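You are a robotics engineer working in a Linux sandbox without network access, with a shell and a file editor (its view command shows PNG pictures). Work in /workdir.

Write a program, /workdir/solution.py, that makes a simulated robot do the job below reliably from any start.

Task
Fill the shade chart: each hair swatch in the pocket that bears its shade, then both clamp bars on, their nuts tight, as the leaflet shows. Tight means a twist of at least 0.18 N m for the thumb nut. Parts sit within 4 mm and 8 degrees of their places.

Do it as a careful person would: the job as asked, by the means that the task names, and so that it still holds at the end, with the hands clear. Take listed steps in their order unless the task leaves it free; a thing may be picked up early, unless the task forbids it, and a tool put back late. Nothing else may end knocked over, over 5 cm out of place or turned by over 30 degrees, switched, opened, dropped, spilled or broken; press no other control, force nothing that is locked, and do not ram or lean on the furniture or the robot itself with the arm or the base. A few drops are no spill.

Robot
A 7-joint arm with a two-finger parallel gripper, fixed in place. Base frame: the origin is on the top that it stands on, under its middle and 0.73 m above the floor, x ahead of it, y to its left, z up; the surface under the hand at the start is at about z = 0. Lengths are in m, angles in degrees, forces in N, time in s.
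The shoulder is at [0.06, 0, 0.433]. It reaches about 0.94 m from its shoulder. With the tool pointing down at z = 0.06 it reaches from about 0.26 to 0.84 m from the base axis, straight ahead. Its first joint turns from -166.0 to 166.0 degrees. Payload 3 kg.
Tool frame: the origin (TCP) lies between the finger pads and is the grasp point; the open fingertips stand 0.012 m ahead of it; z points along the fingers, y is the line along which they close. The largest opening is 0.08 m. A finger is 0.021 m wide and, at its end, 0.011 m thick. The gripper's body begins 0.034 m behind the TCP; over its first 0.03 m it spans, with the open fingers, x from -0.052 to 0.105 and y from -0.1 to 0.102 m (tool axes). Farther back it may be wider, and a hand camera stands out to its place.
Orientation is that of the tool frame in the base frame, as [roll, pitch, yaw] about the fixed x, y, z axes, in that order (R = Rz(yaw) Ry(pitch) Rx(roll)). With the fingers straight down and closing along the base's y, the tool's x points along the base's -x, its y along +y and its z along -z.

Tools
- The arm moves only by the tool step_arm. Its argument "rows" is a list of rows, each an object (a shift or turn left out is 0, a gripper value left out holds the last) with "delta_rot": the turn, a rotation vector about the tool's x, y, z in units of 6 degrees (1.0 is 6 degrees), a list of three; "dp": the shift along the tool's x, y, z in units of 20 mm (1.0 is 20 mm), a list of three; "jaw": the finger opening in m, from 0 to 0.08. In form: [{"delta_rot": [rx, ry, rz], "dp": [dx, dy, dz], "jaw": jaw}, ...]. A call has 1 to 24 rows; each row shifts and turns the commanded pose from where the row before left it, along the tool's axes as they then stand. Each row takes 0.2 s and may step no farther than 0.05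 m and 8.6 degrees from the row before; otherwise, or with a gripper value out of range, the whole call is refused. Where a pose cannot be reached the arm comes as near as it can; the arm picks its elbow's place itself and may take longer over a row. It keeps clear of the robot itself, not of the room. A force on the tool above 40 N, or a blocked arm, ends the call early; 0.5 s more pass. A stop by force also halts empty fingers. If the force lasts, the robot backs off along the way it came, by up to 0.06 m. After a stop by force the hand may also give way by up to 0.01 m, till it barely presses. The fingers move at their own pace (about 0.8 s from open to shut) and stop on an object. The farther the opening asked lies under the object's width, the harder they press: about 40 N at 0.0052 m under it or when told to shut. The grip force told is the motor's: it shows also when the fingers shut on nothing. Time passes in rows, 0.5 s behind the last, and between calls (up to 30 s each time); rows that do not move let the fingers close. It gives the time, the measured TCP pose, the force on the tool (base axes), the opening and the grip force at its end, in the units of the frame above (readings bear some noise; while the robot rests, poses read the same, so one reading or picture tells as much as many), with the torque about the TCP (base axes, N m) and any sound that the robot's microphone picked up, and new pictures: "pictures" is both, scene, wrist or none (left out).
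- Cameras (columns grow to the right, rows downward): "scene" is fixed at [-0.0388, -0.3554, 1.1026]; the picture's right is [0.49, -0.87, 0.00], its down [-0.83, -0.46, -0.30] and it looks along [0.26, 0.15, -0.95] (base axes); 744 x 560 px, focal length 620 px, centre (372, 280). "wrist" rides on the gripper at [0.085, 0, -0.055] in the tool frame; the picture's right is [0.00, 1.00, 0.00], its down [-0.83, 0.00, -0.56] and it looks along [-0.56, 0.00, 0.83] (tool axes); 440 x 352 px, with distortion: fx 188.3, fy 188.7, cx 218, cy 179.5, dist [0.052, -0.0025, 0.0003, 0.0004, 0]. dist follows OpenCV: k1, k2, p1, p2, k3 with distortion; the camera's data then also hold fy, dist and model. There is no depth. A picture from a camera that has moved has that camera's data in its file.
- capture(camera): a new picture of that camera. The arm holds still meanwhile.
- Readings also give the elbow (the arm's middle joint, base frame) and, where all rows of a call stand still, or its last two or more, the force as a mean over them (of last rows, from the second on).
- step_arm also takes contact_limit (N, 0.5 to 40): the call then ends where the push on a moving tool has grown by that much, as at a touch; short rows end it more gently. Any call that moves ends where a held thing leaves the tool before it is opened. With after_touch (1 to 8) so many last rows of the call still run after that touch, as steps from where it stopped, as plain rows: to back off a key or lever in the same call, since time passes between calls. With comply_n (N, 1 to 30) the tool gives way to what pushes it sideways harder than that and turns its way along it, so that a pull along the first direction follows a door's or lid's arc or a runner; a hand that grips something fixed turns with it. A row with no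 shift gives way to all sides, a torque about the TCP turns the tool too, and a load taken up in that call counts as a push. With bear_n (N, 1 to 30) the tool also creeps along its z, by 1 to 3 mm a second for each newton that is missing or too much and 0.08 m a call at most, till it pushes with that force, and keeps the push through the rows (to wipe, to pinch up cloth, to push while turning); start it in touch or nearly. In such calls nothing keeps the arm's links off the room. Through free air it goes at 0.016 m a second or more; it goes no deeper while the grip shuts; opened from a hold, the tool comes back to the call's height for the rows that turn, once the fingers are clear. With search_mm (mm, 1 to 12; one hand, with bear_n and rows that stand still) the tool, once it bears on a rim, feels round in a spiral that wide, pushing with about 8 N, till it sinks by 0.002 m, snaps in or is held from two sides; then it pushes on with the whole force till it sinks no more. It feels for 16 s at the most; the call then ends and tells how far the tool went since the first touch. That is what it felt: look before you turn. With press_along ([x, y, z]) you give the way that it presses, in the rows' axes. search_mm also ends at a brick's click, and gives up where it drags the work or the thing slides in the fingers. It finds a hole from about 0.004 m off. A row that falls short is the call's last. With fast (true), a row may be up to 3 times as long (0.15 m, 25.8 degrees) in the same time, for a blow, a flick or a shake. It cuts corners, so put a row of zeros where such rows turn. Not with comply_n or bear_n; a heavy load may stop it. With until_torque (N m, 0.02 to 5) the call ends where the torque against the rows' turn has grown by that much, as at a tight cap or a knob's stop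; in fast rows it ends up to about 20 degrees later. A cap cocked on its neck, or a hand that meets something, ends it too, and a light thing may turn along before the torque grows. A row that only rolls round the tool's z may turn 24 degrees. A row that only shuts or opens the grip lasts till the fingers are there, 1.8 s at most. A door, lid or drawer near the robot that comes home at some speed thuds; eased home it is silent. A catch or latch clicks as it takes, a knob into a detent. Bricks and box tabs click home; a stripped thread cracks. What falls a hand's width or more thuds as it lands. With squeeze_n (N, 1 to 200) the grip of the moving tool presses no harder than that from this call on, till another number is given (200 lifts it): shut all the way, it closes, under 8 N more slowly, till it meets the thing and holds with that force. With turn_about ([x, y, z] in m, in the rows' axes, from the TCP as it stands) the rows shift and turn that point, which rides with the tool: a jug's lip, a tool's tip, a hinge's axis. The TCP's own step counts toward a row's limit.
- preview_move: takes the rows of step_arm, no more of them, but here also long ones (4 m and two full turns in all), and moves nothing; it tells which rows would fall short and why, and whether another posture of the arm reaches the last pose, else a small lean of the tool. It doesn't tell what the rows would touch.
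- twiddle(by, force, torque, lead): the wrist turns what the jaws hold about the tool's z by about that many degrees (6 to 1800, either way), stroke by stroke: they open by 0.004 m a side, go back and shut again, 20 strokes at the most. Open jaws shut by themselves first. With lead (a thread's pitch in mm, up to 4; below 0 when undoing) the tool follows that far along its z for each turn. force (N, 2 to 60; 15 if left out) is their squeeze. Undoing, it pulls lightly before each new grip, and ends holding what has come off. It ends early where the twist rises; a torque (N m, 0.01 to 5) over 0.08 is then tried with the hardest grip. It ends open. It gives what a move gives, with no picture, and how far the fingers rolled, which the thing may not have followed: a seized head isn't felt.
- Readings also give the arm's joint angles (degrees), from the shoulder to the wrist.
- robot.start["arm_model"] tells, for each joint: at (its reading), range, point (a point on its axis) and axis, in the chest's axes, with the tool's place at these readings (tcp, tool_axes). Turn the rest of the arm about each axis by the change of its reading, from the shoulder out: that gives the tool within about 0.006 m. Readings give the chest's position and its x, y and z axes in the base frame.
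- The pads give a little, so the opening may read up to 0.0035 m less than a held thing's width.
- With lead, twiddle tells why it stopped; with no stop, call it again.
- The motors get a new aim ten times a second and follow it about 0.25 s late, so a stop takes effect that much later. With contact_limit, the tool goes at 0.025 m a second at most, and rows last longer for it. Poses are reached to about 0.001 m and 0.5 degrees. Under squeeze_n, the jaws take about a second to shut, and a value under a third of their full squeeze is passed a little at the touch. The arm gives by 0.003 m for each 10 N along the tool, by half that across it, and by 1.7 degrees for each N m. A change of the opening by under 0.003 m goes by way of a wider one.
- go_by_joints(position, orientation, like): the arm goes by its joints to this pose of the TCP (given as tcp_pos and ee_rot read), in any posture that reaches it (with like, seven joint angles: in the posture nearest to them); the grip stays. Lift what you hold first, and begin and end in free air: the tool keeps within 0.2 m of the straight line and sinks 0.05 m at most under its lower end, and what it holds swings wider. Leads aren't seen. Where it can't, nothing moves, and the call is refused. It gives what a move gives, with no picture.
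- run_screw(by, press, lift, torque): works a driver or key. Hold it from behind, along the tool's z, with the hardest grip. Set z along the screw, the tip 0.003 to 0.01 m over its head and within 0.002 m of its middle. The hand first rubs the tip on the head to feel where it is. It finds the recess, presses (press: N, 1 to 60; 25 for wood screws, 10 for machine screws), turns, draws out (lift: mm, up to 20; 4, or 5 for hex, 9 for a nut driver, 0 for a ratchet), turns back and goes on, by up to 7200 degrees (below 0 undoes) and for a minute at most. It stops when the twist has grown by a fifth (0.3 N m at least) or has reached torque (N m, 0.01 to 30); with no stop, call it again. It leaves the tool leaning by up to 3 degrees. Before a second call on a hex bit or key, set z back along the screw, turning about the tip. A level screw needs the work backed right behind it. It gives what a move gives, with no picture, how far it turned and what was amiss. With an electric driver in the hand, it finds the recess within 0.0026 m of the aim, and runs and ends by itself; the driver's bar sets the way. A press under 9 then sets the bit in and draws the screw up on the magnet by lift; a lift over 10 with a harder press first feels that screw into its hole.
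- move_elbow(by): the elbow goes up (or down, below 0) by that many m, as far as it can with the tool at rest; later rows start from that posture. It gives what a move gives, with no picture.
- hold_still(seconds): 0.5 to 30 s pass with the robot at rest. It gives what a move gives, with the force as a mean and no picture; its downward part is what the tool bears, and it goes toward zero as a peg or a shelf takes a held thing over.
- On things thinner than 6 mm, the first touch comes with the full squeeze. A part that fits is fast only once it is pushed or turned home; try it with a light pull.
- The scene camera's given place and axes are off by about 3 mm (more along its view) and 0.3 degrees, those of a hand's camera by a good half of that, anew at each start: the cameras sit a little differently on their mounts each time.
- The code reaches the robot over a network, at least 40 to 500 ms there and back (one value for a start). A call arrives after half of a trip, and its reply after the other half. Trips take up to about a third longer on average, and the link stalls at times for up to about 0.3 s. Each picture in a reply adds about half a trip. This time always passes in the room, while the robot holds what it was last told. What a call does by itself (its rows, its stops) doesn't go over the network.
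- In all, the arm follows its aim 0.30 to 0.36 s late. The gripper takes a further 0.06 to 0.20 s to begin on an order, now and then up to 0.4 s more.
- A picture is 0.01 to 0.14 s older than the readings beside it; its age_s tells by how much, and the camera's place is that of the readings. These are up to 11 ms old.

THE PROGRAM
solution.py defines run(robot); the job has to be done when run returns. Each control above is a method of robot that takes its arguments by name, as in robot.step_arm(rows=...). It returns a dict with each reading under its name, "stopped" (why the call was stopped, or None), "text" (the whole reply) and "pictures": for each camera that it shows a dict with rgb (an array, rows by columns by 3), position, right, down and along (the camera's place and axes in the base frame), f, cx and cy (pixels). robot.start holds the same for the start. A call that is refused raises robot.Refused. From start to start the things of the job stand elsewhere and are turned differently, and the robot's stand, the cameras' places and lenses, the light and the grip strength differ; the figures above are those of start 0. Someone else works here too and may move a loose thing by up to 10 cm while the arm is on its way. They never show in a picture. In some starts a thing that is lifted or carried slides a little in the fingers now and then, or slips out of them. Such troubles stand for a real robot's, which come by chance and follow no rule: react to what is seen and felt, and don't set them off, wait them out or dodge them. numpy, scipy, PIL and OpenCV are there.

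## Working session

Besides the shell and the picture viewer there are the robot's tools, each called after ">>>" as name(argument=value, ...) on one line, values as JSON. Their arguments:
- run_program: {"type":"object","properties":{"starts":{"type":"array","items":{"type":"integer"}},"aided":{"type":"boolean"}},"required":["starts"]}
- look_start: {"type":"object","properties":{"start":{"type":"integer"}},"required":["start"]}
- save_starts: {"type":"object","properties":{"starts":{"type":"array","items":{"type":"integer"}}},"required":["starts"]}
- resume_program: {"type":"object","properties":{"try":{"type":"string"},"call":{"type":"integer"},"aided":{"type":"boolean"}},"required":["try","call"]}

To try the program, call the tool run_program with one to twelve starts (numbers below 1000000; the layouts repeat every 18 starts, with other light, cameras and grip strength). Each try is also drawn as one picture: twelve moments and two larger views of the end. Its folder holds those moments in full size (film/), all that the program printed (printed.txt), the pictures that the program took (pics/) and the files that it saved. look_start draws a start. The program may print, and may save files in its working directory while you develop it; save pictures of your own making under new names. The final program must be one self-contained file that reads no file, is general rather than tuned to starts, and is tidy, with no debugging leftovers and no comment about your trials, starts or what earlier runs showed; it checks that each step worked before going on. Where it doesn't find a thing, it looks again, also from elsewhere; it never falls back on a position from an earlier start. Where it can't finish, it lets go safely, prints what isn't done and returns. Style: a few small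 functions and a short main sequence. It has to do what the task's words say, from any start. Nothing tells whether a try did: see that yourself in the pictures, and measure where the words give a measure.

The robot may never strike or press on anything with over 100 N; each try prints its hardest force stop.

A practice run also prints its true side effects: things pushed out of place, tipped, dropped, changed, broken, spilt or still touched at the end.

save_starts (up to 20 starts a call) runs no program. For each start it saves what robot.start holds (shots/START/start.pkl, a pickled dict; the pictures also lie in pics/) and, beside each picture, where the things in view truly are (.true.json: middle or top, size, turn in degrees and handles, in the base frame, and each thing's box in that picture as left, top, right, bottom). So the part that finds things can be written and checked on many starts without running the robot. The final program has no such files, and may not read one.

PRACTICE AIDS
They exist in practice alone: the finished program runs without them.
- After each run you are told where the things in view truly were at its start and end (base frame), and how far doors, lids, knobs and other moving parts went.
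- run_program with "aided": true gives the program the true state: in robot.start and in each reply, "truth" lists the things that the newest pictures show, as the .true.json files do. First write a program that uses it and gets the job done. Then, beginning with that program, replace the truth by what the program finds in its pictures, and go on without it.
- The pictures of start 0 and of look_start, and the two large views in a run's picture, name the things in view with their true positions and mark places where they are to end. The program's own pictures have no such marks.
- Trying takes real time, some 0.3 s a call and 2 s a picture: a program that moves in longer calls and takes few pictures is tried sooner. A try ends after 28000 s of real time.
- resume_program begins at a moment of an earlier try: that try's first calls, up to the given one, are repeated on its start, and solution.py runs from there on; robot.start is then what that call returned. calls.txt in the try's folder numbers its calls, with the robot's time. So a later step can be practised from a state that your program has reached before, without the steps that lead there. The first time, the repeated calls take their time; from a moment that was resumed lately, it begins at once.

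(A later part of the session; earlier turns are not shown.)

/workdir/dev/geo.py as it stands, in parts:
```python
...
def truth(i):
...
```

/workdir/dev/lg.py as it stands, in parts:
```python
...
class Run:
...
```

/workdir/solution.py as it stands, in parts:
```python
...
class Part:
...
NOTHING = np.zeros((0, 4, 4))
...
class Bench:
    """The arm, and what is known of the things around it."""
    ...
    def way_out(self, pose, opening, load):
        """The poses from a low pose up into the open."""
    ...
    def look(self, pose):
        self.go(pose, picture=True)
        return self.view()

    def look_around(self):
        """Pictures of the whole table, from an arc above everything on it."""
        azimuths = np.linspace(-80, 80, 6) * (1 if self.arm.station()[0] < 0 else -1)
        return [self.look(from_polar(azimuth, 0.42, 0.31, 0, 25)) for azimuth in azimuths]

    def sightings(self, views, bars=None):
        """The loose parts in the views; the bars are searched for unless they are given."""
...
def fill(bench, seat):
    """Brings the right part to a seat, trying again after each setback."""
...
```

```bash
cd /workdir; cat dev/src/e_job.py; cat dev/dbg.py dev/build.sh dev/lg.py dev/geo.py dev/show.py
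```

```text
# ---------------------------------------------------------------- picking and placing

@dataclass(eq=False)
class Grip:
    """A hand pose in a part's frame; exact grips let the hand measure the part and fit it."""
    pose: np.ndarray
    opening: float
    width: float
    exact: bool = True


def tips(x, height, heading, lean):
    """The hand pose whose lowest fingertip corner stands at this height; lengths in mm."""
    angle = np.radians(lean)
    return hand_pose(x * MM, 0, (height + 12 * np.cos(angle) + 10.5 * abs(np.sin(angle))) * MM, heading, lean)


GRIPS = {'swatch': [Grip(tips(x, height, 0, lean), opening, 0.018) for opening in (0.03, 0.024)
                    for lean, x, height in ((20, 12.3, 5.2), (25, 11.6, 5.5), (30, 11, 6), (10, 13.3, 5.8), (38, 9.6, 7.5))]
         + [Grip(tips(0, height, heading, lean), 0.025, 0.018, False)
            for height in (6, 13.5) for lean in (0, 15, 30, -15, -30) for heading in (0, 180)]
         + [Grip(tips(-28, 3, heading, lean), 0.08, 0.07, False) for lean in (0, 15, 30, -15, -30) for heading in (90, -90)],
         'bar': [Grip(tips(x, 2, 0, lean), 0.028, 0.016) for x in (0, 30, 60) for lean in (0, 10, 20, 30)],
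         'nut': [Grip(tips(0, 3.5, 0, lean), opening, 0.026) for opening in (0.04, 0.033) for lean in (20, 15, 25)]
         + [Grip(tips(0, height, 0, lean), 0.033, 0.026, False) for height in (4, 13) for lean in (0, 15, 30)]}
TURNS = {'swatch': [0], 'bar': [0, 180], 'nut': range(0, 360, 15)}
RIMS = {'swatch': 0.006, 'bar': 0.024, 'nut': 0.012}


def turned(kind, pose, grip):
    """The poses in which a part looks the same, those with the least roll of the hand first."""
    return sorted((pose @ level(heading=turn) for turn in TURNS[kind]), key=lambda pose: abs(polar(pose @ grip.pose)[3]))


def look_at(bench, part):
    """Looks at a part from close by, and gives it as it lies now."""
    azimuth, radius = polar(part.pose @ hand_pose(0, 0, 0, 0))[:2]
    heading = heading_of(turned(part.kind, part.pose, GRIPS[part.kind][0])[0])
    spot = part.pose[:2, 3]
    viewpoints = [level(*spot, 0, heading) @ hand_pose(0.04, 0, 0.1, 0, 15),
                  from_polar(azimuth, max(radius + 0.06, 0.34), 0.1, 0, 30),
                  *(level(*spot, 0, azimuth + roll) @ hand_pose(0.02, 0, z, 0, 0) for z in (0.12, 0.2) for roll in (0, 90, -90, 180))]
    for pose in itertools.islice((pose for pose in viewpoints if bench.slack([pose], 0.04, passing=True) >= PLENTY), 2):
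        view = bench.look(pose)
        bars = [refit_bar(view, bench.tint, other) or other for other in bench.loose if other.kind == 'bar']
        seen = [other for other in bench.sightings([view], bars) if other not in bench.loose
                and (other.kind == 'bar' or apart(other.pose, part.pose) < 0.09)]
        bench.loose = distinct(seen + bench.loose)
        for other in seen:
            if other.kind == part.kind and apart(other.pose, part.pose) < 0.02:
                note('seen', other.kind, other.pose[:2, 3] * 1e3, heading_of(other.pose), other.score, truth_gap(other))  #DBG
                return other
    raise Setback('it does not lie where it was seen')


def choose_grip(bench, part, seat):
    """A grip and the part's pose for it; it is exact only if it also leaves room at the seat."""
    others = bench.low_things(but=part)

    def slack(option):
        grip, pose = option
        load = np.linalg.inv(grip.pose) @ SHAPES[part.kind]
        room = min(3 * clearance(pose @ grip.pose @ fingers(grip.opening), others) - 0.002,
                   bench.slack([pose @ grip.pose], grip.opening))
        if seat is None or room < 0:
            return room
        return min(room, max(bench.slack([goal @ grip.pose], grip.width + 0.005, load) for goal in turned(part.kind, seat.pose, grip)[:2]))
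    return roomiest(((grip, pose) for grip in GRIPS[part.kind] if grip.exact or seat is None
                     for pose in turned(part.kind, part.pose, grip)), slack, 'for the fingers')


def pick(bench, part, grip, pose):
    """Grips a part that lies at the pose, and gives the picture of it in the hand."""
    arm, height = bench.arm, 0.018
    bench.go(raised(pose @ grip.pose, height), grip.opening)
    arm.trim(raised(pose @ grip.pose, height))
    if not arm.lower(height, 5, 0.005) and arm.pose[2, 3] > (pose @ grip.pose)[2, 3] + 0.002:
        raise Setback('the fingers met something on the way down')
    arm.grip(0, picture=True)
    note('gripped', arm.gap)  #DBG
    if abs(arm.gap - grip.width + 0.001) > 0.003:
        width = arm.gap
        arm.grip(grip.opening)
        raise Setback(f'the fingers closed to {width / MM:.0f} mm')
    view = bench.view()
    lying = level(*arm.pose[:2, 3], pose[2, 3], heading_of(arm.pose) - heading_of(grip.pose)) @ level(-grip.pose[0, 3])
    shift = slide(view, view.colour, part.kind, lying, 0.004) if grip.exact else 0.
    note('slide', None if shift is None else shift * 1e3, 'expected', between(lying, pose)[:2, 3] * 1e3)  #DBG
    bench.loose.remove(part)
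    bench.held = Part(part.kind, between(arm.pose, lying @ level(shift or 0.)), colour=part.colour)
    return view if shift is not None else None


def release(bench):
    """Opens just enough to let go, and gives the part as it was left."""
    part, bench.held = bench.held, None
    part.pose = bench.arm.pose @ part.pose
    bench.arm.grip(min(bench.arm.gap + 0.0045, 0.08))
    return part


def park(bench):
    """Sets the held part down on the nearest free spot of the table, turned so that it is easy to grip."""
    held, low = bench.held, bench.low_things()
    spots = [from_polar(azimuth, radius, 0, 0, 0) for azimuth in range(-80, 81, 5) for radius in (0.34, 0.38, 0.42, 0.46)]
    spots = [level(*spot[:2, 3], 0, heading_of(spot)) for spot in spots if bench.table.find_simplex(spot[:2, 3]) >= 0]
    spots.sort(key=lambda spot: apart(spot, bench.arm.pose))
    spot = roomiest(spots, lambda spot: min(clearance(spot @ SHAPES[held.kind], low) - 0.025,
                                            bench.slack([spot @ np.linalg.inv(held.pose)], 0.05, bench.load())), 'to set it down')
    bench.go(raised(spot @ np.linalg.inv(held.pose), 0.025))
    bench.arm.lower(0.03, 2, 0.003)
    part = release(bench)
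    part.pose = spot
    bench.loose.append(part)


def tighten(bench, seat):
    """Screws the held nut down its stud, by strokes about the stud's axis."""
    arm, grip = bench.arm, np.linalg.inv(bench.held.pose)
    now = heading_of(arm.aim @ bench.held.pose)
    height = arm.pose[2, 3] - (seat.pose @ grip)[2, 3]

    def arc(first, last, step=8, z=0.):
        count = int(abs(last - first) / step) + 1
        return [level(*seat.pose[:3, 3] + (0, 0, z), now + angle) @ grip for angle in np.linspace(first, last, count + 1)[1:]]

    def limit(way):
        return way * max(itertools.takewhile(lambda angle: not angle or bench.slack(arc(0, way * angle, 90)[-1:], 0.036) > 0.002, range(0, 91, 5)))
    first, last = limit(1), limit(-1)
    note('range', first, last, height, arm.reaches(arc(0, first) + arc(first, last)))  #DBG

    def state(what):  #DBG
        r = arm.reply  #DBG
        note(what, round(wrapped(heading_of(arm.pose @ bench.held.pose) - now), 1), between(seat.pose, arm.pose @ bench.held.pose)[:3, 3] * 1e3, r['wrist_force'], r['ft_torque'], arm.gap, r['gripper_force'], (r['stopped'] or '')[:50])  #DBG
    arm.follow(arc(0, last, z=height - 0.001), until_torque=0.15)
    state('first')  #DBG
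    for stroke in range(int(3600 / (first - last))):
        arm.grip(0.034)
        arm.follow(arc(last, first, 20, 0.001), fast=True)
        arm.follow([arm.aim] * 2, 0, stroke % 4 == 0, squeeze_n=12)
        state('shut')  #DBG
        if not arm.follow(arc(first, last, z=0.001), until_torque=0.12):
            break
        state('turned')  #DBG
    state('stopped')  #DBG
    for _ in range(3):
        here = wrapped(heading_of(arm.aim @ bench.held.pose) - now)
        arm.grip(0.034)
        arm.follow(arc(here, first, 8, 0.001))
        arm.follow([arm.aim] * 2, 0, True, squeeze_n=200)
        state('shut')  #DBG
        arm.follow(arc(first, first - 36, 1.5, 0.001)[:24], until_torque=0.27)
        state('tight')  #DBG


def insert(bench, seat, grip, gripped):
    """Carries the held part to its seat and puts it in."""
    arm, held, rim = bench.arm, bench.held, RIMS[seat.kind]
    goal = roomiest((pose @ np.linalg.inv(held.pose) for pose in turned(seat.kind, seat.pose, grip)),
                    lambda goal: bench.slack([goal], grip.width + 0.005, bench.load()), 'at its place')
    above = raised(goal, rim + 0.006)
    view = bench.look(bench.way_out(above, arm.gap, bench.load())[-1])
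    note('carried', arm.gap)  #DBG
    if arm.gap < grip.width - 0.005:
        bench.held = None
        raise Setback('it slipped out of the fingers')
    bench.go(above)
    arm.trim(above)
    sunk = {'swatch': 0.004, 'bar': 0.005, 'nut': 0.003}[seat.kind]
    arm.lower(rim + 0.008, 3)
    note('lowered', (arm.pose[:3, 3] - goal[:3, 3]) * 1e3, between(goal, arm.pose)[:3, 3] * 1e3, turn_of(between(goal, arm.pose)))  #DBG
    if arm.pose[2, 3] > goal[2, 3] + rim - sunk:
        arm.feel_in(4, 8)
        note('felt', (arm.pose[:3, 3] - goal[:3, 3]) * 1e3, arm.reply['text'][:0], arm.reply['stopped'])  #DBG
    if arm.pose[2, 3] > goal[2, 3] + rim - sunk:
        raise Setback('it did not go in')
    if seat.kind == 'bar':
        arm.lower(arm.pose[2, 3] - goal[2, 3] + 0.002, 12)
        note('pushed', (arm.pose[:3, 3] - goal[:3, 3]) * 1e3, arm.reply['wrist_force'], arm.reply['ft_torque'])  #DBG
    if seat.kind == 'nut':
        tighten(bench, seat)
    release(bench)


def fill(bench, seat):
    """Brings the right part to a seat, trying again after each setback."""
    for _ in range(8):
        try:
            if bench.part_for(seat) is None:
                bench.loose = bench.sightings(bench.look_around())
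            if bench.part_for(seat) is None:
                raise Setback('it is not to be seen')
            part = look_at(bench, bench.part_for(seat))
            if seat.kind == 'swatch' and part is not bench.part_for(seat):
                continue
            try:
                grip, pose = choose_grip(bench, part, seat)
            except Setback:
                pick(bench, part, *choose_grip(bench, part, None))
                park(bench)
                continue
            note('grip', GRIPS[part.kind].index(grip), polar(grip.pose)[4], grip.opening)  #DBG
            gripped = pick(bench, part, grip, pose)
            if gripped is None:
                raise Setback('its edge does not show between the fingers')
            insert(bench, seat, grip, gripped)
            bench.empty.remove(seat)
            bench.filled.append(seat)
            return
        except Setback as setback:
            print(f'{seat.name}: {setback}')
            note('SETBACK', seat.name, setback)  #DBG
            if bench.held is not None:
                park(bench)
            else:
                bench.loose = bench.sightings(bench.look_around())
    raise Setback(f'{seat.name} could not be fitted')


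def run(robot):
    bench = Bench(robot)
    bench.study()
    for seat in list(bench.empty):
        note('=====', seat.name)  #DBG
        fill(bench, seat)
        bench.look(bench.way_out(bench.arm.aim, bench.arm.gap, NOTHING)[-1])


import pickle, time, traceback
np.set_printoptions(suppress=True, precision=2, linewidth=220)
_S = {'n': 0, 'clock': 0, 'log': [], 'truth': None, 'file': None}
def note(*a):
    if _S['file'] is None: return
    print(f"[{_S['n']:4d} {_S['clock']:6.1f}]", *[round(float(x), 4) if isinstance(x, (float, np.floating)) else x for x in a], file=_S['file'], flush=True)
def truth_gap(part):
    best = None
    for t in _S['truth'] or []:
        if part.kind in t['name']:
            sw = part.kind == 'swatch'
            P = level(*t['centre'][:2], 0, t['yaw'] + (90 if sw else 0)) @ level(.028 if sw else 0)
            if best is None or apart(P, part.pose) < best[0]:
                e = between(P, part.pose); best = (apart(P, part.pose), t['name'], (e[:2, 3] * 1e3).round(1), round(heading_of(e), 1))
    return best and best[1:]
class _Spy:
    def __init__(self, robot): self._r = robot; self.start = robot.start; self.Refused = robot.Refused
    def __getattr__(self, name):
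        def call(**k):
            try: r = getattr(self._r, name)(**k)
            finally: _S['n'] += 1
            _S['clock'] = r.get('clock', _S['clock'])
            if r.get('truth'): _S['truth'] = r['truth']
            c = dict(r)
            if c.get('pictures'): c['pictures'] = {n: {a: b for a, b in p.items() if a != 'rgb'} for n, p in c['pictures'].items()}
            _S['log'].append((_S['n'], name, k, c))
            if name == 'preview_move' and 'every row is in reach' not in r['text']: note('PREVIEW', r['text'][:200].replace('\n', ' '))
            if r.get('sound') or 'sound' in r['text']: note('SOUND', [l for l in r['text'].split('\n') if 'sound' in l])
            return r
        return call
_run = run
_Bench_init = Bench.__init__
def _init(self, robot): _Bench_init(self, robot); _S['bench'] = self
Bench.__init__ = _init
def run(robot):
    _S['file'] = open('log.txt', 'w'); t = time.time()
    try: _run(_Spy(robot))
    except Exception: note(traceback.format_exc()); print(traceback.format_exc()[-300:])
    finally:
        note('END real', time.time() - t, 'cpu', time.process_time())
        b = _S.get('bench')
        pickle.dump({'log': _S['log'], 'bench': b and {k: ([vars(p) for p in v] if isinstance(v, list) else v) for k, v in vars(b).items() if k not in ('arm', 'held', 'table')}}, open('log.pkl', 'wb'))
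cd /workdir/dev; cat src/*.py dbg.py > sol.py; cp sol.py ../solution.py; cat src/*.py | grep -v '#DBG' > final.py
import pickle,glob,cv2,numpy as np,sys
from show import sheet
class Run:
    def __init__(s,name):
        s.dir=glob.glob(f'/workdir/runs/{name}*')[0] if not name.startswith('/') else name
        d=pickle.load(open(s.dir+'/log.pkl','rb'));s.log=d['log'];s.bench=d['bench']
        files=sorted(glob.glob(s.dir+'/pics/*_wrist.png'),key=lambda f:int(f.split('/')[-1].split('_')[0]))
        P=[e for e in s.log if e[3].get('pictures') and 'wrist' in e[3]['pictures']]
        files=files[len(files)-len(P):]
        s.files={e[0]:f for e,f in zip(P,files)};s.by={e[0]:e for e in s.log}
    def reply(s,n):
        r=s.by[n][3]
        if n in s.files: r['pictures']['wrist']['rgb']=cv2.imread(s.files[n])[:,:,::-1].copy()
        return r
    def rgb(s,n): return s.reply(n)['pictures']['wrist']['rgb']
    def calls(s,a,b):
        for n,name,k,r in s.log:
            if a<=n<=b and name!='preview_move':
                print(n,r['clock'],name,len(k.get('rows',[])),{x:y for x,y in k.items() if x not in('rows','press_along')},r['tcp_pos'],r['ee_rot'],r['wrist_force'],r['ft_torque'],r['finger_gap'],r['gripper_force'],(r['stopped'] or '')[:60],[l for l in r['text'].split('\n') if not l.startswith(('clock','tcp','ee_','wrist','ft_','finger','gripper','joint','elbow','chest','stopped','picture','truth'))])
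if __name__=='__main__':
    R=Run(sys.argv[1])
    if sys.argv[2]=='calls': R.calls(int(sys.argv[3]),int(sys.argv[4]))
    elif sys.argv[2]=='list': print(list(R.files))
    else:
        ims=[R.rgb(int(n)).copy() for n in sys.argv[2].split(',')]
        if len(sys.argv)>5:
            x0,y0,x1,y1=map(int,sys.argv[5].split(','));ims=[i[y0:y1,x0:x1].copy() for i in ims]
        sheet(ims,int(sys.argv[3]),float(sys.argv[4]),'s1')
import numpy as np,cv2,pickle,json
def project(cam,P):
    P=np.asarray(P,float)-cam['position']
    z=P@cam['along'];x=P@cam['right']/z;y=P@cam['down']/z
    if 'dist' in cam and cam['dist'] is not None:
        k1,k2,p1,p2,k3=cam['dist'];r2=x*x+y*y;g=1+k1*r2+k2*r2*r2+k3*r2**3
        x,y=x*g+2*p1*x*y+p2*(r2+2*x*x),y*g+p1*(r2+2*y*y)+2*p2*x*y
    return np.stack([cam['cx']+cam['f']*x,cam['cy']+cam.get('fy',cam['f'])*y],-1)
def ortho(cam,x0,x1,y0,y1,z,res):
    xs=np.arange(x1,x0,-res);ys=np.arange(y1,y0,-res)
    X,Y=np.meshgrid(xs,ys,indexing='ij')
    uv=project(cam,np.stack([X,Y,np.full_like(X,z)],-1)).astype(np.float32)
    return cv2.remap(cam['rgb'],uv[...,0],uv[...,1],cv2.INTER_CUBIC)
def start(i): return pickle.load(open(f'/workdir/shots/{i}/start.pkl','rb'))
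def save(n,im): cv2.imwrite('/workdir/dev/'+n+'.png',im[:,:,::-1] if im.ndim==3 else im)
def shots(r): return pickle.load(open(f'/workdir/runs/{r}/shots.pkl','rb'))
def orthof(cam,c,h,u0,u1,v0,v1,z,res):
    """u: along heading (up in the picture), v: to the left"""
    us=np.arange(u1,u0,-res);vs=np.arange(v1,v0,-res)
    U,V=np.meshgrid(us,vs,indexing='ij');a=np.radians(h)
    X=c[0]+U*np.cos(a)-V*np.sin(a);Y=c[1]+U*np.sin(a)+V*np.cos(a)
    uv=project(cam,np.stack([X,Y,np.full_like(X,z)],-1)).astype(np.float32)
    return cv2.remap(cam['rgb'],uv[...,0],uv[...,1],cv2.INTER_CUBIC)
def grid(im,u1,v1,res,step=0.01):
    im=im.copy()
    for k in range(-40,41):
        r=int(round((u1-k*step)/res));c=int(round((v1-k*step)/res))
        if 0<=r<im.shape[0]:
            im[r,::4]=(0,0,255);cv2.putText(im,str(int(round(k*step*1000))),(0,r),0,0.4,(0,0,255))
        if 0<=c<im.shape[1]:
            im[::4,c]=(0,0,255);cv2.putText(im,str(int(round(k*step*1000))),(c,10),0,0.4,(0,0,255))
    return im
def survey(i): return shots(f'007_start{i}' if i<9 else f'008_start{i}')
def truth(i):
    T={}
    for s in survey(i):
        for t in s['truth']:
            k=t['name']
            if k in('clamp bar','thumb nut'): k=k+str(np.round(t['centre'][:2],2))
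            T[k]=t
    return T
import sys,pickle,cv2,numpy as np
from geo import save
def sheet(ims,cols,scale,name='s'):
    ims=[cv2.resize(i,None,fx=scale,fy=scale,interpolation=cv2.INTER_CUBIC) for i in ims]
    H=max(i.shape[0] for i in ims);W=max(i.shape[1] for i in ims)
    ims=[cv2.copyMakeBorder(i,0,H-i.shape[0],0,W-i.shape[1],0) for i in ims]
    while len(ims)%cols: ims.append(ims[0]*0)
    save(name,np.vstack([np.hstack(ims[i:i+cols]) for i in range(0,len(ims),cols)]))
if __name__=='__main__':
    S=pickle.load(open(f'/workdir/runs/{sys.argv[1]}/shots.pkl','rb'))
    idx=[int(i) for i in sys.argv[2].split(',')]
    sheet([S[i]['pictures']['wrist']['rgb'] for i in idx],int(sys.argv[3]),float(sys.argv[4]),sys.argv[5] if len(sys.argv)>5 else 's')
```

View /workdir/start0/pics/000_scene.png

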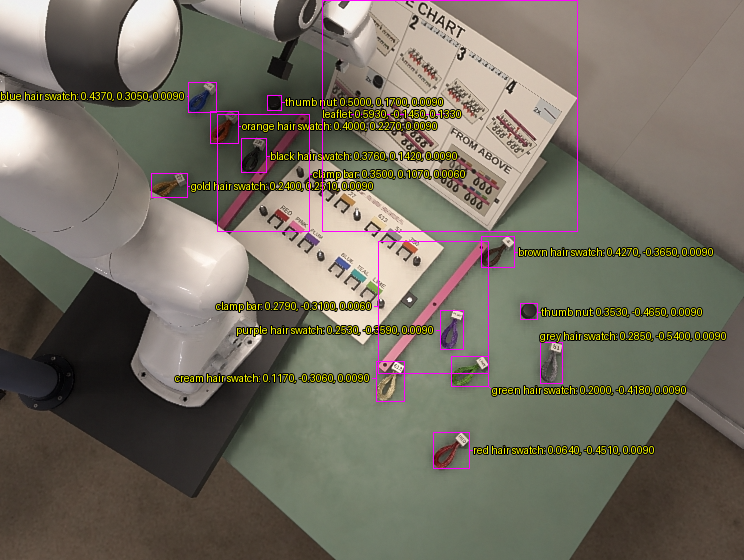

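```bash
cd /workdir; ls runs/015_start1 runs/015_start1/film; cat runs/015_start1/log.txt | tail -70; cd dev; python -c "
from geo import *
T=truth(0)
for k,t in T.items(): print(k,{a:b for a,b in t.items() if a not in ('name','box')})
" | cut -c1-260
```

```text
runs/015_start1:
calls.txt
film
film.png
log.pkl
log.txt
pics
printed.txt
solution.py

runs/015_start1/film:
00_0s.png
01_27s.png
02_77s.png
03_111s.png
04_146s.png
05_207s.png
06_260s.png
07_380s.png
08_492s.png
09_614s.png
10_845s.png
11_900s.png
[ 375  821.1] go 0 9 [-64.9    0.49   0.04  -0.35  30.  ]
[ 381  832.8] gripped 0.0149
[ 381  832.8] step bar 0.9413
[ 381  832.8] slide -0.3 expected [-0.38  0.31]
[ 381  832.8] SETBACK near bar there is no room to come and go
[ 382  832.8] go 4 8 [-65.     0.49   0.04   0.    30.1 ]
[ 386  841.5] go 4 6 [-65.    0.5   0.1   0.   15. ]
[ 387  844.8] step bar 0.957
[ 387  844.8] seen bar [ 254.43 -416.6 ] -64.9 0.9994 None
[ 387  844.8] grip 7 30.0 0.028
[ 388  844.8] go 0 9 [-64.98   0.49   0.04   0.08  30.  ]
[ 392  853.5] gripped 0.0148
[ 392  853.5] step bar 0.9383
[ 392  853.5] slide -0.1 expected [-0.01  0.32]
[ 392  853.5] SETBACK near bar there is no room to come and go
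[ 393  853.5] go 4 8 [-65.     0.49   0.04   0.    29.9 ]
[ 397  862.4] go 4 6 [-65.    0.5   0.1   0.   15. ]
[ 398  865.7] step bar 0.9983
[ 398  865.7] seen bar [ 254.57 -417.49] -64.9 0.9999 None
[ 398  865.7] grip 7 30.0 0.028
[ 399  865.7] go 0 9 [-65.     0.49   0.04   0.1   30.  ]
[ 404  876.0] gripped 0.0149
[ 404  876.0] step bar 1.0071
[ 404  876.0] slide -0.1 expected [-0.13 -0.16]
[ 404  876.0] SETBACK near bar there is no room to come and go
[ 405  876.0] go 4 8 [-65.     0.49   0.04   0.    29.9 ]
[ 409  884.8] go 4 6 [-65.    0.5   0.1   0.   15. ]
[ 410  888.2] step bar 0.9398
[ 410  888.2] seen bar [ 254.84 -418.42] -65.0 1.0 None
[ 410  888.2] grip 7 30.0 0.028
[ 411  888.2] go 0 9 [-65.03   0.49   0.04   0.03  30.  ]
[ 415  897.0] gripped 0.0147
[ 415  897.0] step bar 0.8915
[ 415  897.0] slide -0.8 expected [-0.29 -0.12]
[ 415  897.0] SETBACK near bar there is no room to come and go
[ 416  897.0] go 4 8 [-65.     0.49   0.04   0.    30.1 ]
[ 417  900.0] Traceback (most recent call last):
  File "solution.py", line 997, in fill
    insert(bench, seat, grip, gripped)
    ~~~~~~^^^^^^^^^^^^^^^^^^^^^^^^^^^^
  File "solution.py", line 953, in insert
    view = bench.look(bench.way_out(above, arm.gap, bench.load())[-1])
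                      ~~~~~~~~~~~~~^^^^^^^^^^^^^^^^^^^^^^^^^^^^^^
  File "solution.py", line 704, in way_out
    return [pose, *itertools.chain(*roomiest(exits(pose, rise), slack, 'to come and go'))]
                                    ~~~~~~~~^^^^^^^^^^^^^^^^^^^^^^^^^^^^^^^^^^^^^^^^^^^^
  File "solution.py", line 644, in roomiest
    raise Setback(f'there is no room {what}')
<run_path>.Setback: there is no room to come and go

During handling of the above exception, another exception occurred:

Traceback (most recent call last):
  File "solution.py", line 1056, in run
    try: _run(_Spy(robot))
         ~~~~^^^^^^^^^^^^^
  File "solution.py", line 1016, in run
    fill(bench, seat)
    ~~~~^^^^^^^^^^^^^
  File "solution.py", line 1005, in fill
    park(bench)
    ~~~~^^^^^^^
  File "solution.py", line 901, in park
    bench.go(raised(spot @ np.linalg.inv(held.pose), 0.025))
    ~~~~~~~~^^^^^^^^^^^^^^^^^^^^^^^^^^^^^^^^^^^^^^^^^^^^^^^^
  File "solution.py", line 722, in go
    raise Setback(f'the arm did not get there: {arm.reply["stopped"]}')
<run_path>.Setback: the arm did not get there: stopped in row 7: the held thing left the tool; the commanded pose is now the measured one

[ 417  900.0] END real 1313.7465 cpu 42.1523
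black hair swatch {'centre': [0.376, 0.142, 0.009], 'size': [0.028, 0.07, 0.018], 'yaw': -85.0, 'tilt': 0, 'foot_top_z': [0.0, 0.018]}
brown hair swatch {'centre': [0.427, -0.365, 0.009], 'size': [0.028, 0.07, 0.018], 'yaw': -110.0, 'tilt': 0, 'foot_top_z': [0.0, 0.018]}
gold hair swatch {'centre': [0.24, 0.251, 0.009], 'size': [0.028, 0.07, 0.018], 'yaw': -122.0, 'tilt': 0, 'foot_top_z': [0.0, 0.018]}
cream hair swatch {'centre': [0.117, -0.306, 0.009], 'size': [0.028, 0.07, 0.018], 'yaw': -91.0, 'tilt': 0, 'foot_top_z': [0.0, 0.018]}
grey hair swatch {'centre': [0.285, -0.54, 0.009], 'size': [0.028, 0.07, 0.018], 'yaw': -79.0, 'tilt': 0, 'foot_top_z': [0.0, 0.018]}
orange hair swatch {'centre': [0.4, 0.227, 0.009], 'size': [0.028, 0.07, 0.018], 'yaw': -93.0, 'tilt': 0, 'foot_top_z': [0.0, 0.018]}
red hair swatch {'centre': [0.064, -0.451, 0.009], 'size': [0.028, 0.07, 0.018], 'yaw': -108.0, 'tilt': 0, 'foot_top_z': [0.0, 0.018]}
purple hair swatch {'centre': [0.253, -0.359, 0.009], 'size': [0.028, 0.07, 0.018], 'yaw': -81.0, 'tilt': 0, 'foot_top_z': [0.0, 0.018]}
blue hair swatch {'centre': [0.437, 0.305, 0.009], 'size': [0.028, 0.07, 0.018], 'yaw': -97.0, 'tilt': 0, 'foot_top_z': [0.0, 0.018]}
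teal hair swatch {'centre': [0.136, 0.31, 0.009], 'size': [0.028, 0.07, 0.018], 'yaw': -77.0, 'tilt': 0, 'foot_top_z': [0.0, 0.018]}
green hair swatch {'centre': [0.2, -0.418, 0.009], 'size': [0.028, 0.07, 0.018], 'yaw': -119.0, 'tilt': 0, 'foot_top_z': [0.0, 0.018]}
clamp bar[0.35 0.11] {'centre': [0.35, 0.107, 0.006], 'size': [0.306, 0.016, 0.012], 'yaw': -3.0, 'tilt': 0, 'foot_top_z': [0.0, 0.012]}
clamp bar[ 0.28 -0.31] {'centre': [0.279, -0.31, 0.006], 'size': [0.306, 0.016, 0.012], 'yaw': -10.0, 'tilt': 0, 'foot_top_z': [0.0, 0.012]}
thumb nut[0.5  0.17] {'centre': [0.5, 0.17, 0.009], 'size': [0.027, 0.027, 0.018], 'yaw': -96.0, 'tilt': 0, 'foot_top_z': [0.0, 0.018]}
thumb nut[ 0.35 -0.46] {'centre': [0.353, -0.465, 0.009], 'size': [0.027, 0.027, 0.018], 'yaw': -70.0, 'tilt': 0, 'foot_top_z': [0.0, 0.018]}
pink hair swatch {'centre': [0.184, 0.129, 0.009], 'size': [0.028, 0.07, 0.018], 'yaw': -81.0, 'tilt': 0, 'foot_top_z': [0.0, 0.018]}
leaflet {'centre': [0.593, -0.145, 0.133], 'size': [0.42, 0.193, 0.265], 'yaw': -100.0, 'tilt': 0, 'foot_top_z': [0.0, 0.265]}
```

View /workdir/runs/015_start1/film/11_900s.png

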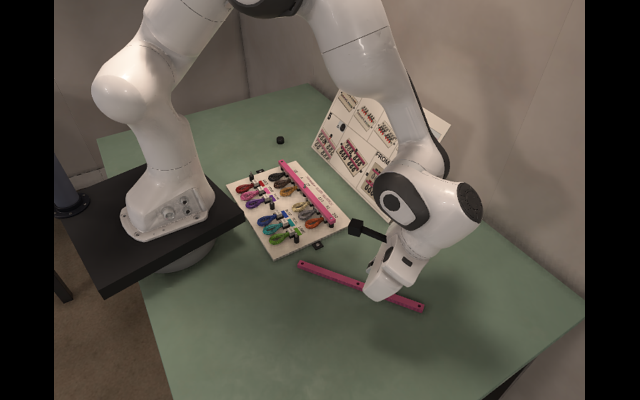

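```bash
cd /workdir; sed -n 1,60p runs/015_start1/log.txt; grep -n "far bar" -A22 runs/015_start1/log.txt | head -50; cat dev/t6.py
```

```text
[   2    1.5] go 0 17 [-80.     0.42   0.31   0.    25.  ]
[   4    6.2] go 0 10 [-48.     0.42   0.31   0.    25.  ]
[   6    9.7] go 0 10 [-16.     0.42   0.31   0.    25.  ]
[   8   13.3] go 0 10 [16.    0.42  0.31  0.   25.  ]
[  10   16.8] go 0 10 [48.    0.42  0.31  0.   25.  ]
[  12   20.2] go 0 10 [80.    0.42  0.31  0.   25.  ]
[  14   23.7] go 0 23 [-18.42   0.32   0.17   8.15  20.  ]
[  16   32.1] go 0 16 [-2.84  0.26  0.1  82.57 15.  ]
[  18   36.8] go 0 27 [-36.04   0.29   0.1  -64.23  15.  ]
[  21   44.7] go 0 16 [-30.73   0.33   0.09  20.46  15.  ]
[  23   49.4] go 0 8 [-5.85  0.31  0.09 -4.42 15.  ]
[  25   52.5] go 0 7 [-21.08   0.24   0.09  10.81  15.  ]
[  26   55.4] chart [ 0.31 -0.09] -10.3856 0.959
[  26   55.4] ===== swatch 1
[  26   55.4] shade [0.05 0.28 0.69 0.57 0.37 0.87 1.01 0.82 0.78 0.74 0.99 1.  ]
[  26   55.4] shade [0.05 0.28 0.69 0.57 0.37 0.87 1.01 0.82 0.78 0.74 0.99 1.  ]
[  26   55.4] shade [0.05 0.28 0.69 0.57 0.37 0.87 1.01 0.82 0.78 0.74 0.99 1.  ]
[  27   55.4] go 0 11 [ 15.74   0.38   0.1  -35.61  15.  ]
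[  28   70.0] step bar 1.1948
[  28   70.0] seen swatch [390.44 119.06] -21.75 0.8303 None
[  28   70.0] shade [0.35 0.35 0.6  0.31 0.08 0.84 1.03 0.72 0.75 0.71 0.93 0.95]
[  29   70.0] go 0 29 [ 19.81   0.35   0.04 138.44  -0.  ]
[  36   86.8] gripped 0.0165
[  36   86.8] slide 0.0 expected [0.46 0.03]
[  37   86.8] go 4 16 [ 45.     0.34   0.05 180.    -0.1 ]
[  40   97.1] shade [0.35 0.35 0.6  0.31 0.08 0.84 1.03 0.72 0.75 0.71 0.93 0.95]
[  40   97.1] shade [0.35 0.35 0.6  0.31 0.08 0.84 1.03 0.72 0.75 0.71 0.93 0.95]
[  40   97.1] shade [0.35 0.35 0.6  0.31 0.08 0.84 1.03 0.72 0.75 0.71 0.93 0.95]
[  41   97.1] go 3 27 [45.    0.38  0.1   0.   15.  ]
[  43  106.6] step bar -0.1073
[  43  106.6] seen swatch [299.36 241.54] 47.25 0.9747 None
[  43  106.6] shade [0.25 0.3  0.6  0.38 0.17 0.84 1.03 0.76 0.77 0.71 0.93 0.94]
[  43  106.6] grip 0 20.0 0.03
[  44  106.6] go 0 8 [45.33  0.35  0.04  1.92 20.  ]
[  50  117.9] gripped 0.0167
[  50  117.9] step swatch 0.1282
[  50  117.9] slide 0.8 expected [ 0.05 -0.13]
[  51  117.9] go 4 12 [  1.46   0.33   0.09 -11.84  20.  ]
[  52  122.7] carried 0.0167
[  53  122.7] go 0 8 [  1.46   0.33   0.04 -11.84  20.  ]
[  58  131.8] lowered [-1.07 -0.04  5.8 ] [ 2.97 -0.26 -5.09] [0.1  0.   0.01]
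[  59  136.2] felt [ 0.83 -0.84 -0.2 ]  stopped in row 4: it sank and bears again, or is held from two sides; the commanded pose is now the measured one
[  61  138.0] go 3 5 [  1.31   0.33   0.09 -11.64  20.6 ]
[  62  140.9] ===== swatch 2
[  62  140.9] shade [0.06 0.48 0.46 0.38 0.64 0.87 0.76 0.86 0.93 1.12 0.93]
[  62  140.9] shade [0.06 0.48 0.46 0.38 0.64 0.87 0.76 0.86 0.93 1.12 0.93]
[  62  140.9] shade [0.06 0.48 0.46 0.38 0.64 0.87 0.76 0.86 0.93 1.12 0.93]
[  63  140.9] go 0 14 [-45.74   0.5    0.1   49.99  15.  ]
[  64  145.2] step bar 1.7106
[  64  145.2] seen swatch [ 365.41 -358.17] 4.5 0.9849 None
[  64  145.2] shade [0.19 0.43 0.32 0.29 0.62 0.86 0.68 0.82 0.92 1.13 0.94]
[  65  145.2] go 0 19 [-52.4    0.46   0.03 146.9   -0.  ]
[  71  159.4] gripped 0.0686
[  71  159.4] slide 0.0 expected [-0.55 -0.47]
[  72  159.4] go 4 17 [-75.     0.39   0.04  90.     0.1 ]
[  75  170.0] shade [0.19 0.43 0.32 0.29 0.62 0.86 0.68 0.82 0.92 1.13 0.94]
[  75  170.0] shade [0.19 0.43 0.32 0.29 0.62 0.86 0.68 0.82 0.92 1.13 0.94]
[  75  170.0] shade [0.19 0.43 0.32 0.29 0.62 0.86 0.68 0.82 0.92 1.13 0.94]
[  76  170.0] go 4 16 [-75.     0.46   0.1    0.    15.  ]
[  77  175.4] step bar -0.1118
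286:[ 317  705.7] ===== far bar
287-[ 318  705.7] go 0 14 [ 16.17   0.35   0.1  -24.12  15.  ]
288-[ 319  710.0] step bar 1.2635
289-[ 319  710.0] seen bar [355.48 102.86] -8.1 0.9916 None
290-[ 319  710.0] grip 2 20.0 0.028
291-[ 320  710.0] go 0 30 [ 19.19   0.31   0.04 152.71  20.  ]
292-[ 324  722.7] gripped 0.0155
293-[ 324  722.7] step bar 0.4428
294-[ 324  722.7] slide -0.5 expected [-0.22 -0.4 ]
295-[ 326  722.7] go 4 38 [-18.81   0.32   0.09 -81.58  20.  ]
296-[ 328  734.1] carried 0.0155
297-[ 329  734.1] go 0 6 [-18.81   0.32   0.07 -81.58  20.  ]
298-[ 331  741.1] lowered [-0.52 -0.29 -0.3 ] [-0.46 -0.46  0.15] [ 0.23 -0.   -0.08]
299-[ 332  742.3] pushed [-0.52 -0.29 -0.3 ] [-0.3, 0.5, 2.7] [0.06, -0.01, -0.01]
300-[ 334  744.3] go 3 5 [-18.89   0.32   0.09 -81.34  20.  ]
301-[ 335  747.2] ===== near bar
302-[ 336  747.2] go 0 16 [-50.64   0.41   0.1   40.24  15.  ]
303-[ 337  751.9] step bar 1.3514
304-[ 337  751.9] seen bar [ 279.38 -308.34] -10.4 1.0 None
305-[ 337  751.9] grip 10 20.0 0.028
306-[ 338  751.9] go 0 8 [-48.9    0.42   0.04  38.5   20.  ]
307-[ 344  763.3] gripped 0.015
308-[ 344  763.3] step bar 1.8084
from sol import *
from lg import Run
import re
def pairs(name):
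    R=Run('/workdir/runs/'+name);L=open(R.dir+'/log.txt').read().split('\n');out=[];g=None;seat=None;d=None
    for l in L:
        m=re.match(r'\[\s*(\d+)\s+[\d.]+\] (\S+) ?(.*)',l)
        if not m: continue
        n,w,rest=int(m[1]),m[2],m[3]
        if w=='=====': seat=rest
        if w=='gripped': g=n
        if w=='slide': d=rest
        if w=='carried': out.append((seat,g,n,d))
    return R,out
def scan(v,img,pose,ins,outs,reach=.004):
    sh=np.arange(-reach,reach,.0001);pl=np.column_stack([pose[:2,3]+sh[:,None]*pose[:2,0],np.full(len(sh),heading_of(pose))])
    st=gaussian_filter1d((v.sample(img,spread_out(pl,ins))-v.sample(img,spread_out(pl,outs))).mean(1),3)
    return round(sh[st.argmax()]*1e3,1),round(float(st.max()),2)
if __name__=='__main__':
  for name in ('015_start1','015_start8','015_start16'):
    R,P=pairs(name);m=R.bench['mount']
    for seat,g,c,d in P:
        if 'swatch' not in seat: continue
        v=View(R.reply(g),m);lean=polar(v.tool)[4];tx={20:12.3,25:11.6,30:11,10:13.3,38:9.6}[min((20,25,30,10,38),key=lambda x:abs(x-lean))]
        ly=level(*v.tool[:2,3],0,heading_of(v.tool))@level(-tx*MM);b=v.colour[...,0].copy();ys=np.linspace(-6,6,25);y2=[-8,-7.5,-7,-6.5,-6,6,6.5,7,7.5,8]
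        r=R.by[g][3]
        print(name[4:],seat[7:],round(lean),'z%.1f'%(v.tool[2,3]*1e3),d.split()[0],'far',scan(v,b,ly,lattice([6.4],ys,[18]),lattice([7.6],ys,[18])),'bot',scan(v,b,ly,lattice([-6.4],y2,[2]),lattice([-7.6],y2,[2])),'F',np.round(np.array(r['mean force'])@ly[:3,:3],1))
```

```bash
cd /workdir/dev; cat > res.py <<'EOF'
"""python res.py RUN 'names of seats to do' [xfile] -> solution.py that restores the bench of a run and goes on"""
import sys,pickle,base64,glob,zlib
from lg import Run
R=Run('/workdir/runs/'+sys.argv[1]); b=R.bench
src=''.join(open(f).read() for f in sorted(glob.glob('src/*.py')))
state={k:b[k] for k in ('mount','tint','board','leaflet','loose','empty','filled')}
src+=f'''

import pickle,base64
def restore(robot):
    bench=Bench(robot)
    s=pickle.loads(base64.b64decode({base64.b64encode(pickle.dumps(state))!r}))
    for k,v in s.items(): setattr(bench,k,[Part(**p) for p in v] if isinstance(v,list) else v)
    bench.table=Delaunay([[0,-.55],[.5,-.55],[.5,.35],[0,.35]])
    return bench
'''
src+=open(sys.argv[2]).read()+open('dbg.py').read()
open('../solution.py','w').write(src)
EOF
cat > x6.py <<'EOF'
def run(robot):
    bench=restore(robot)
    bench.loose=bench.sightings(bench.look_around())
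    for seat in list(bench.empty):
        if seat.name=='far nut':
            fill(bench,seat)
            bench.look(bench.way_out(bench.arm.aim, bench.arm.gap, NOTHING)[-1])
EOF
python res.py 015_start1 x6.py; grep -n "^33[3-6]" ../runs/015_start1/calls.txt | cut -c1-200; head -3 ../runs/015_start1/calls.txt | cut -c1-200
```

```text
333:333 744.3 s step_arm
334:334 744.6 s preview_move
335:335 747.2 s step_arm
336:336 747.7 s preview_move
1 1.5 s step_arm
2 1.8 s preview_move
3 6.2 s step_arm
```

>>> resume_program(try="015_start1", call=335, aided=true)

```text
start 1: the program ran to its end; ended at 993 s after 97 calls; force stops 11, the hardest at 40 N; side effects: none; picture: runs/016_start1/film.png
truly, at the start (base frame, m): black hair swatch middle [0.364, 0.127, 0.009], turned -112.0 degrees; brown hair swatch middle [0.339, -0.362, 0.009], turned -85.0 degrees; cream hair swatch middle [0.233, -0.333, 0.009], turned -123.0 degrees; grey hair swatch middle [0.332, -0.536, 0.009], turned -101.0 degrees; orange hair swatch middle [0.4, 0.227, 0.009], turned -93.0 degrees; red hair swatch middle [0.065, -0.453, 0.009], turned -104.0 degrees; pink hair swatch middle [0.243, 0.14, 0.009], turned -105.0 degrees; purple hair swatch middle [0.375, -0.464, 0.009], turned -111.0 degrees; blue hair swatch middle [0.528, 0.26, 0.009], turned -109.0 degrees; teal hair swatch middle [0.341, 0.34, 0.009], turned -120.0 degrees; green hair swatch middle [0.211, -0.46, 0.009], turned -64.0 degrees; clamp bar middle [0.356, 0.102, 0.006], turned -8.0 degrees; clamp bar middle [0.279, -0.31, 0.006], turned -10.0 degrees; thumb nut middle [0.479, 0.176, 0.009], turned -74.0 degrees; thumb nut middle [0.446, -0.427, 0.009], turned -112.0 degrees; leaflet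 middle [0.593, -0.145, 0.133], turned -100.0 degrees
truly, at the end (base frame, m): black hair swatch middle [0.354, 0.014, 0.019], turned -101.0 degrees; brown hair swatch middle [0.347, -0.024, 0.019], turned -100.0 degrees; gold hair swatch middle [0.34, -0.061, 0.019], turned -100.0 degrees; cream hair swatch middle [0.326, -0.135, 0.019], turned -100.0 degrees; grey hair swatch middle [0.326, -0.174, 0.024], turned -71.0 degrees; orange hair swatch middle [0.403, 0.228, 0.009], turned -95.0 degrees; red hair swatch middle [0.066, -0.45, 0.009], turned -106.0 degrees; pink hair swatch middle [0.246, 0.15, 0.009], turned -105.0 degrees; purple hair swatch middle [0.375, -0.464, 0.009], turned -111.0 degrees; blue hair swatch middle [0.529, 0.261, 0.009], turned -110.0 degrees; teal hair swatch middle [0.342, 0.342, 0.009], turned -122.0 degrees; green hair swatch middle [0.211, -0.46, 0.009], turned -64.0 degrees; clamp bar middle [0.357, 0.111, 0.006], turned -8.0 degrees; clamp bar middle [0.279, -0.31, 0.006], turned -10.0 degrees; thumb nut middle [0.36, -0.103, 0.05], turned 100.0 degrees; thumb nut middle [0.446, -0.427, 0.009], turned -112.0 degrees
```

```bash
cd /workdir; cut -c1-230 runs/016_start1/log.txt | tail -75; cat runs/016_start1/printed.txt | tail
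```

```text
[   1    0.0] go 0 17 [-80.     0.42   0.31   0.    25.  ]
[   3  710.9] go 0 10 [-48.     0.42   0.31   0.    25.  ]
[   5  714.4] go 0 10 [-16.     0.42   0.31   0.    25.  ]
[   7  717.9] go 0 10 [16.    0.42  0.31  0.   25.  ]
[   9  721.4] go 0 10 [48.    0.42  0.31  0.   25.  ]
[  11  724.9] go 0 10 [80.    0.42  0.31  0.   25.  ]
[  13  728.4] go 0 18 [23.4   0.49  0.1   6.6  15.  ]
[  14  740.4] seen nut [478.87 174.59] -0.0 0.6433 ('thumb nut', array([ 1.3, -0.5]), np.float64(74.0))
[  14  740.4] grip 0 20.0 0.04
[  15  740.4] go 0 11 [22.63  0.45  0.04 37.37 20.  ]
[  21  752.2] gripped 0.026
[  21  752.2] step nut 0.3934
[  21  752.2] slide 0.9 expected [-0.07  0.92]
[  22  752.2] go 4 16 [-18.7    0.32   0.09  -6.69  19.9 ]
[  23  757.8] carried 0.026
[  24  757.8] go 0 6 [-18.7    0.32   0.08  -6.69  19.9 ]
[  27  763.8] lowered [-0.3  -0.47 10.4 ] [ 3.6  -0.59 -9.75] [-0.25 -0.2  -0.43]
[  28  769.7] felt [ 0.   -0.87  6.  ]  stopped in row 4: it sank and bears again, or is held from two sides; the commanded pose is now the measured one
[  29  769.7] range 90 -90 0.006 True
[  30  773.4] first -90.0 [-0.76 -0.41  5.5 ] [0.9, -2.0, 11.3] [-0.08, -0.03, 0.03] 0.026 43.4 
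[  33  780.6] shut 90.0 [-0.48 -0.53  1.3 ] [3.8, -0.3, -0.2] [0.02, 0.06, 0.01] 0.0263 11.4 
[  34  786.4] turned -90.0 [-1.48 -0.27  1.2 ] [2.4, -3.4, 0.2] [-0.1, -0.08, 0.04] 0.0263 11.4 
[  37  793.5] shut 90.1 [-0.53 -0.49  1.1 ] [5.7, -3.0, -0.6] [-0.01, 0.1, 0.02] 0.0263 10.2 
[  38  799.1] turned -89.9 [-1.19 -0.09  1.2 ] [3.4, -0.8, -0.3] [-0.09, -0.11, 0.01] 0.0262 10.2 
[  41  806.0] shut 90.1 [-1.26 -0.44  1.1 ] [6.7, -2.4, -0.1] [0.03, 0.07, 0.03] 0.0265 9.8 
[  42  811.6] turned -89.6 [-0.49 -0.29  1.2 ] [6.3, 3.4, -0.4] [-0.06, -0.09, 0.03] 0.0263 9.0 
[  45  818.8] shut 90.3 [-1.45 -0.03  1.6 ] [5.5, -2.6, 0.3] [-0.04, -0.02, -0.02] 0.026 10.6 
[  46  824.3] turned -89.1 [ 0.62 -0.62  1.6 ] [11.8, 4.5, 3.6] [0.0, -0.07, 0.06] 0.0247 11.4 
[  49  831.4] shut 90.1 [-1.45 -0.08  1.3 ] [6.9, -2.3, -0.1] [-0.02, -0.03, -0.01] 0.0247 8.2 
[  50  837.2] turned -89.3 [-1.06 -0.28  1.3 ] [10.2, 2.1, 2.1] [-0.03, -0.09, 0.05] 0.0248 9.4 
[  53  844.3] shut 90.3 [-2.34  0.18  1.5 ] [8.0, -5.4, 0.2] [-0.04, -0.07, -0.05] 0.0247 12.2 
[  54  849.9] turned -89.2 [-0.27 -0.36  1.7 ] [13.0, 4.2, 0.5] [0.0, -0.09, 0.08] 0.0248 11.4 
[  57  857.2] shut 90.1 [-3.24  0.41  1.4 ] [8.8, -5.9, 0.1] [-0.1, -0.09, 0.01] 0.0261 12.3 
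[  58  862.8] turned -89.4 [-1.82  0.19  1.31] [12.7, 2.0, 0.6] [-0.03, -0.14, 0.05] 0.0249 7.0 
[  61  870.5] shut 90.2 [-3.21  0.57  1.79] [11.6, -4.6, 1.0] [-0.08, -0.06, -0.05] 0.0257 11.5 
[  62  876.0] turned -89.0 [-0.54 -0.26  1.5 ] [14.4, 5.1, 1.9] [-0.01, -0.16, 0.07] 0.0247 10.7 
[  65  883.4] shut 90.7 [-3.56  0.6   1.79] [11.9, -4.8, 0.6] [-0.02, -0.08, -0.08] 0.0265 9.0 
[  66  889.2] turned -88.8 [-1.97 -0.11  1.41] [14.8, 4.4, 2.4] [0.02, -0.13, 0.03] 0.0248 9.7 
[  69  896.7] shut 90.6 [-3.86  0.71  1.79] [10.6, -5.6, 1.2] [-0.1, -0.06, -0.04] 0.0247 11.2 
[  70  902.3] turned -89.0 [-1.98  0.05  1.31] [16.3, 2.7, 0.1] [-0.03, -0.1, 0.07] 0.0249 11.8 
[  73  913.9] shut 90.7 [-4.56  1.19  1.49] [15.0, -5.6, -4.0] [0.0, -0.05, -0.05] 0.0257 8.3 
[  74  919.5] turned -88.7 [-3.43  0.41  1.61] [17.0, 1.8, 2.2] [0.02, -0.16, 0.02] 0.0249 9.8 
[  77  931.3] shut 90.8 [-5.8   1.72  2.19] [12.8, -8.2, 0.2] [-0.13, -0.07, -0.08] 0.0262 7.8 
[  78  936.8] turned -88.8 [-4.44  0.5   1.62] [16.3, 0.8, 5.0] [0.02, -0.18, -0.02] 0.0251 8.4 
[  81  948.5] shut 91.0 [-5.57  1.53  1.99] [13.7, -7.8, -0.9] [-0.06, -0.12, -0.09] 0.0278 8.0 
[  82  952.7] stopped -17.9 [2.51 5.51 1.1 ] [3.4, 1.6, 0.5] [0.06, -0.03, -0.05] 0.0251 9.9 stopped in row 15: the torque grew by the amount a
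[  85  959.6] shut 89.8 [ 0.29 -0.77  1.7 ] [4.0, -1.6, 0.0] [-0.02, -0.07, -0.02] 0.0256 43.5 
[  86  965.6] tight 55.5 [-0.17 -1.39  1.7 ] [3.6, 0.4, -0.9] [0.02, 0.06, 0.02] 0.0256 43.1 
[  89  971.3] shut 89.9 [-0.16 -0.58  1.6 ] [2.3, -0.4, 0.4] [-0.03, -0.23, -0.01] 0.0248 42.5 
[  90  977.3] tight 55.5 [-0.58 -0.85  1.6 ] [2.0, -1.8, 0.8] [0.0, 0.03, -0.01] 0.0246 43.0 
[  93  982.6] shut 90.0 [-0.64 -0.39  1.7 ] [1.2, -1.3, 0.9] [-0.02, -0.06, 0.02] 0.0243 42.2 
[  94  988.5] tight 55.6 [-0.8  -0.56  1.6 ] [-0.3, 1.0, 4.7] [0.04, 0.02, -0.01] 0.0242 43.0 
[  96  990.1] go 2 5 [-18.84   0.32   0.09  49.31  19.9 ]
[  97  992.8] END real 392.6451 cpu 10.5329
```

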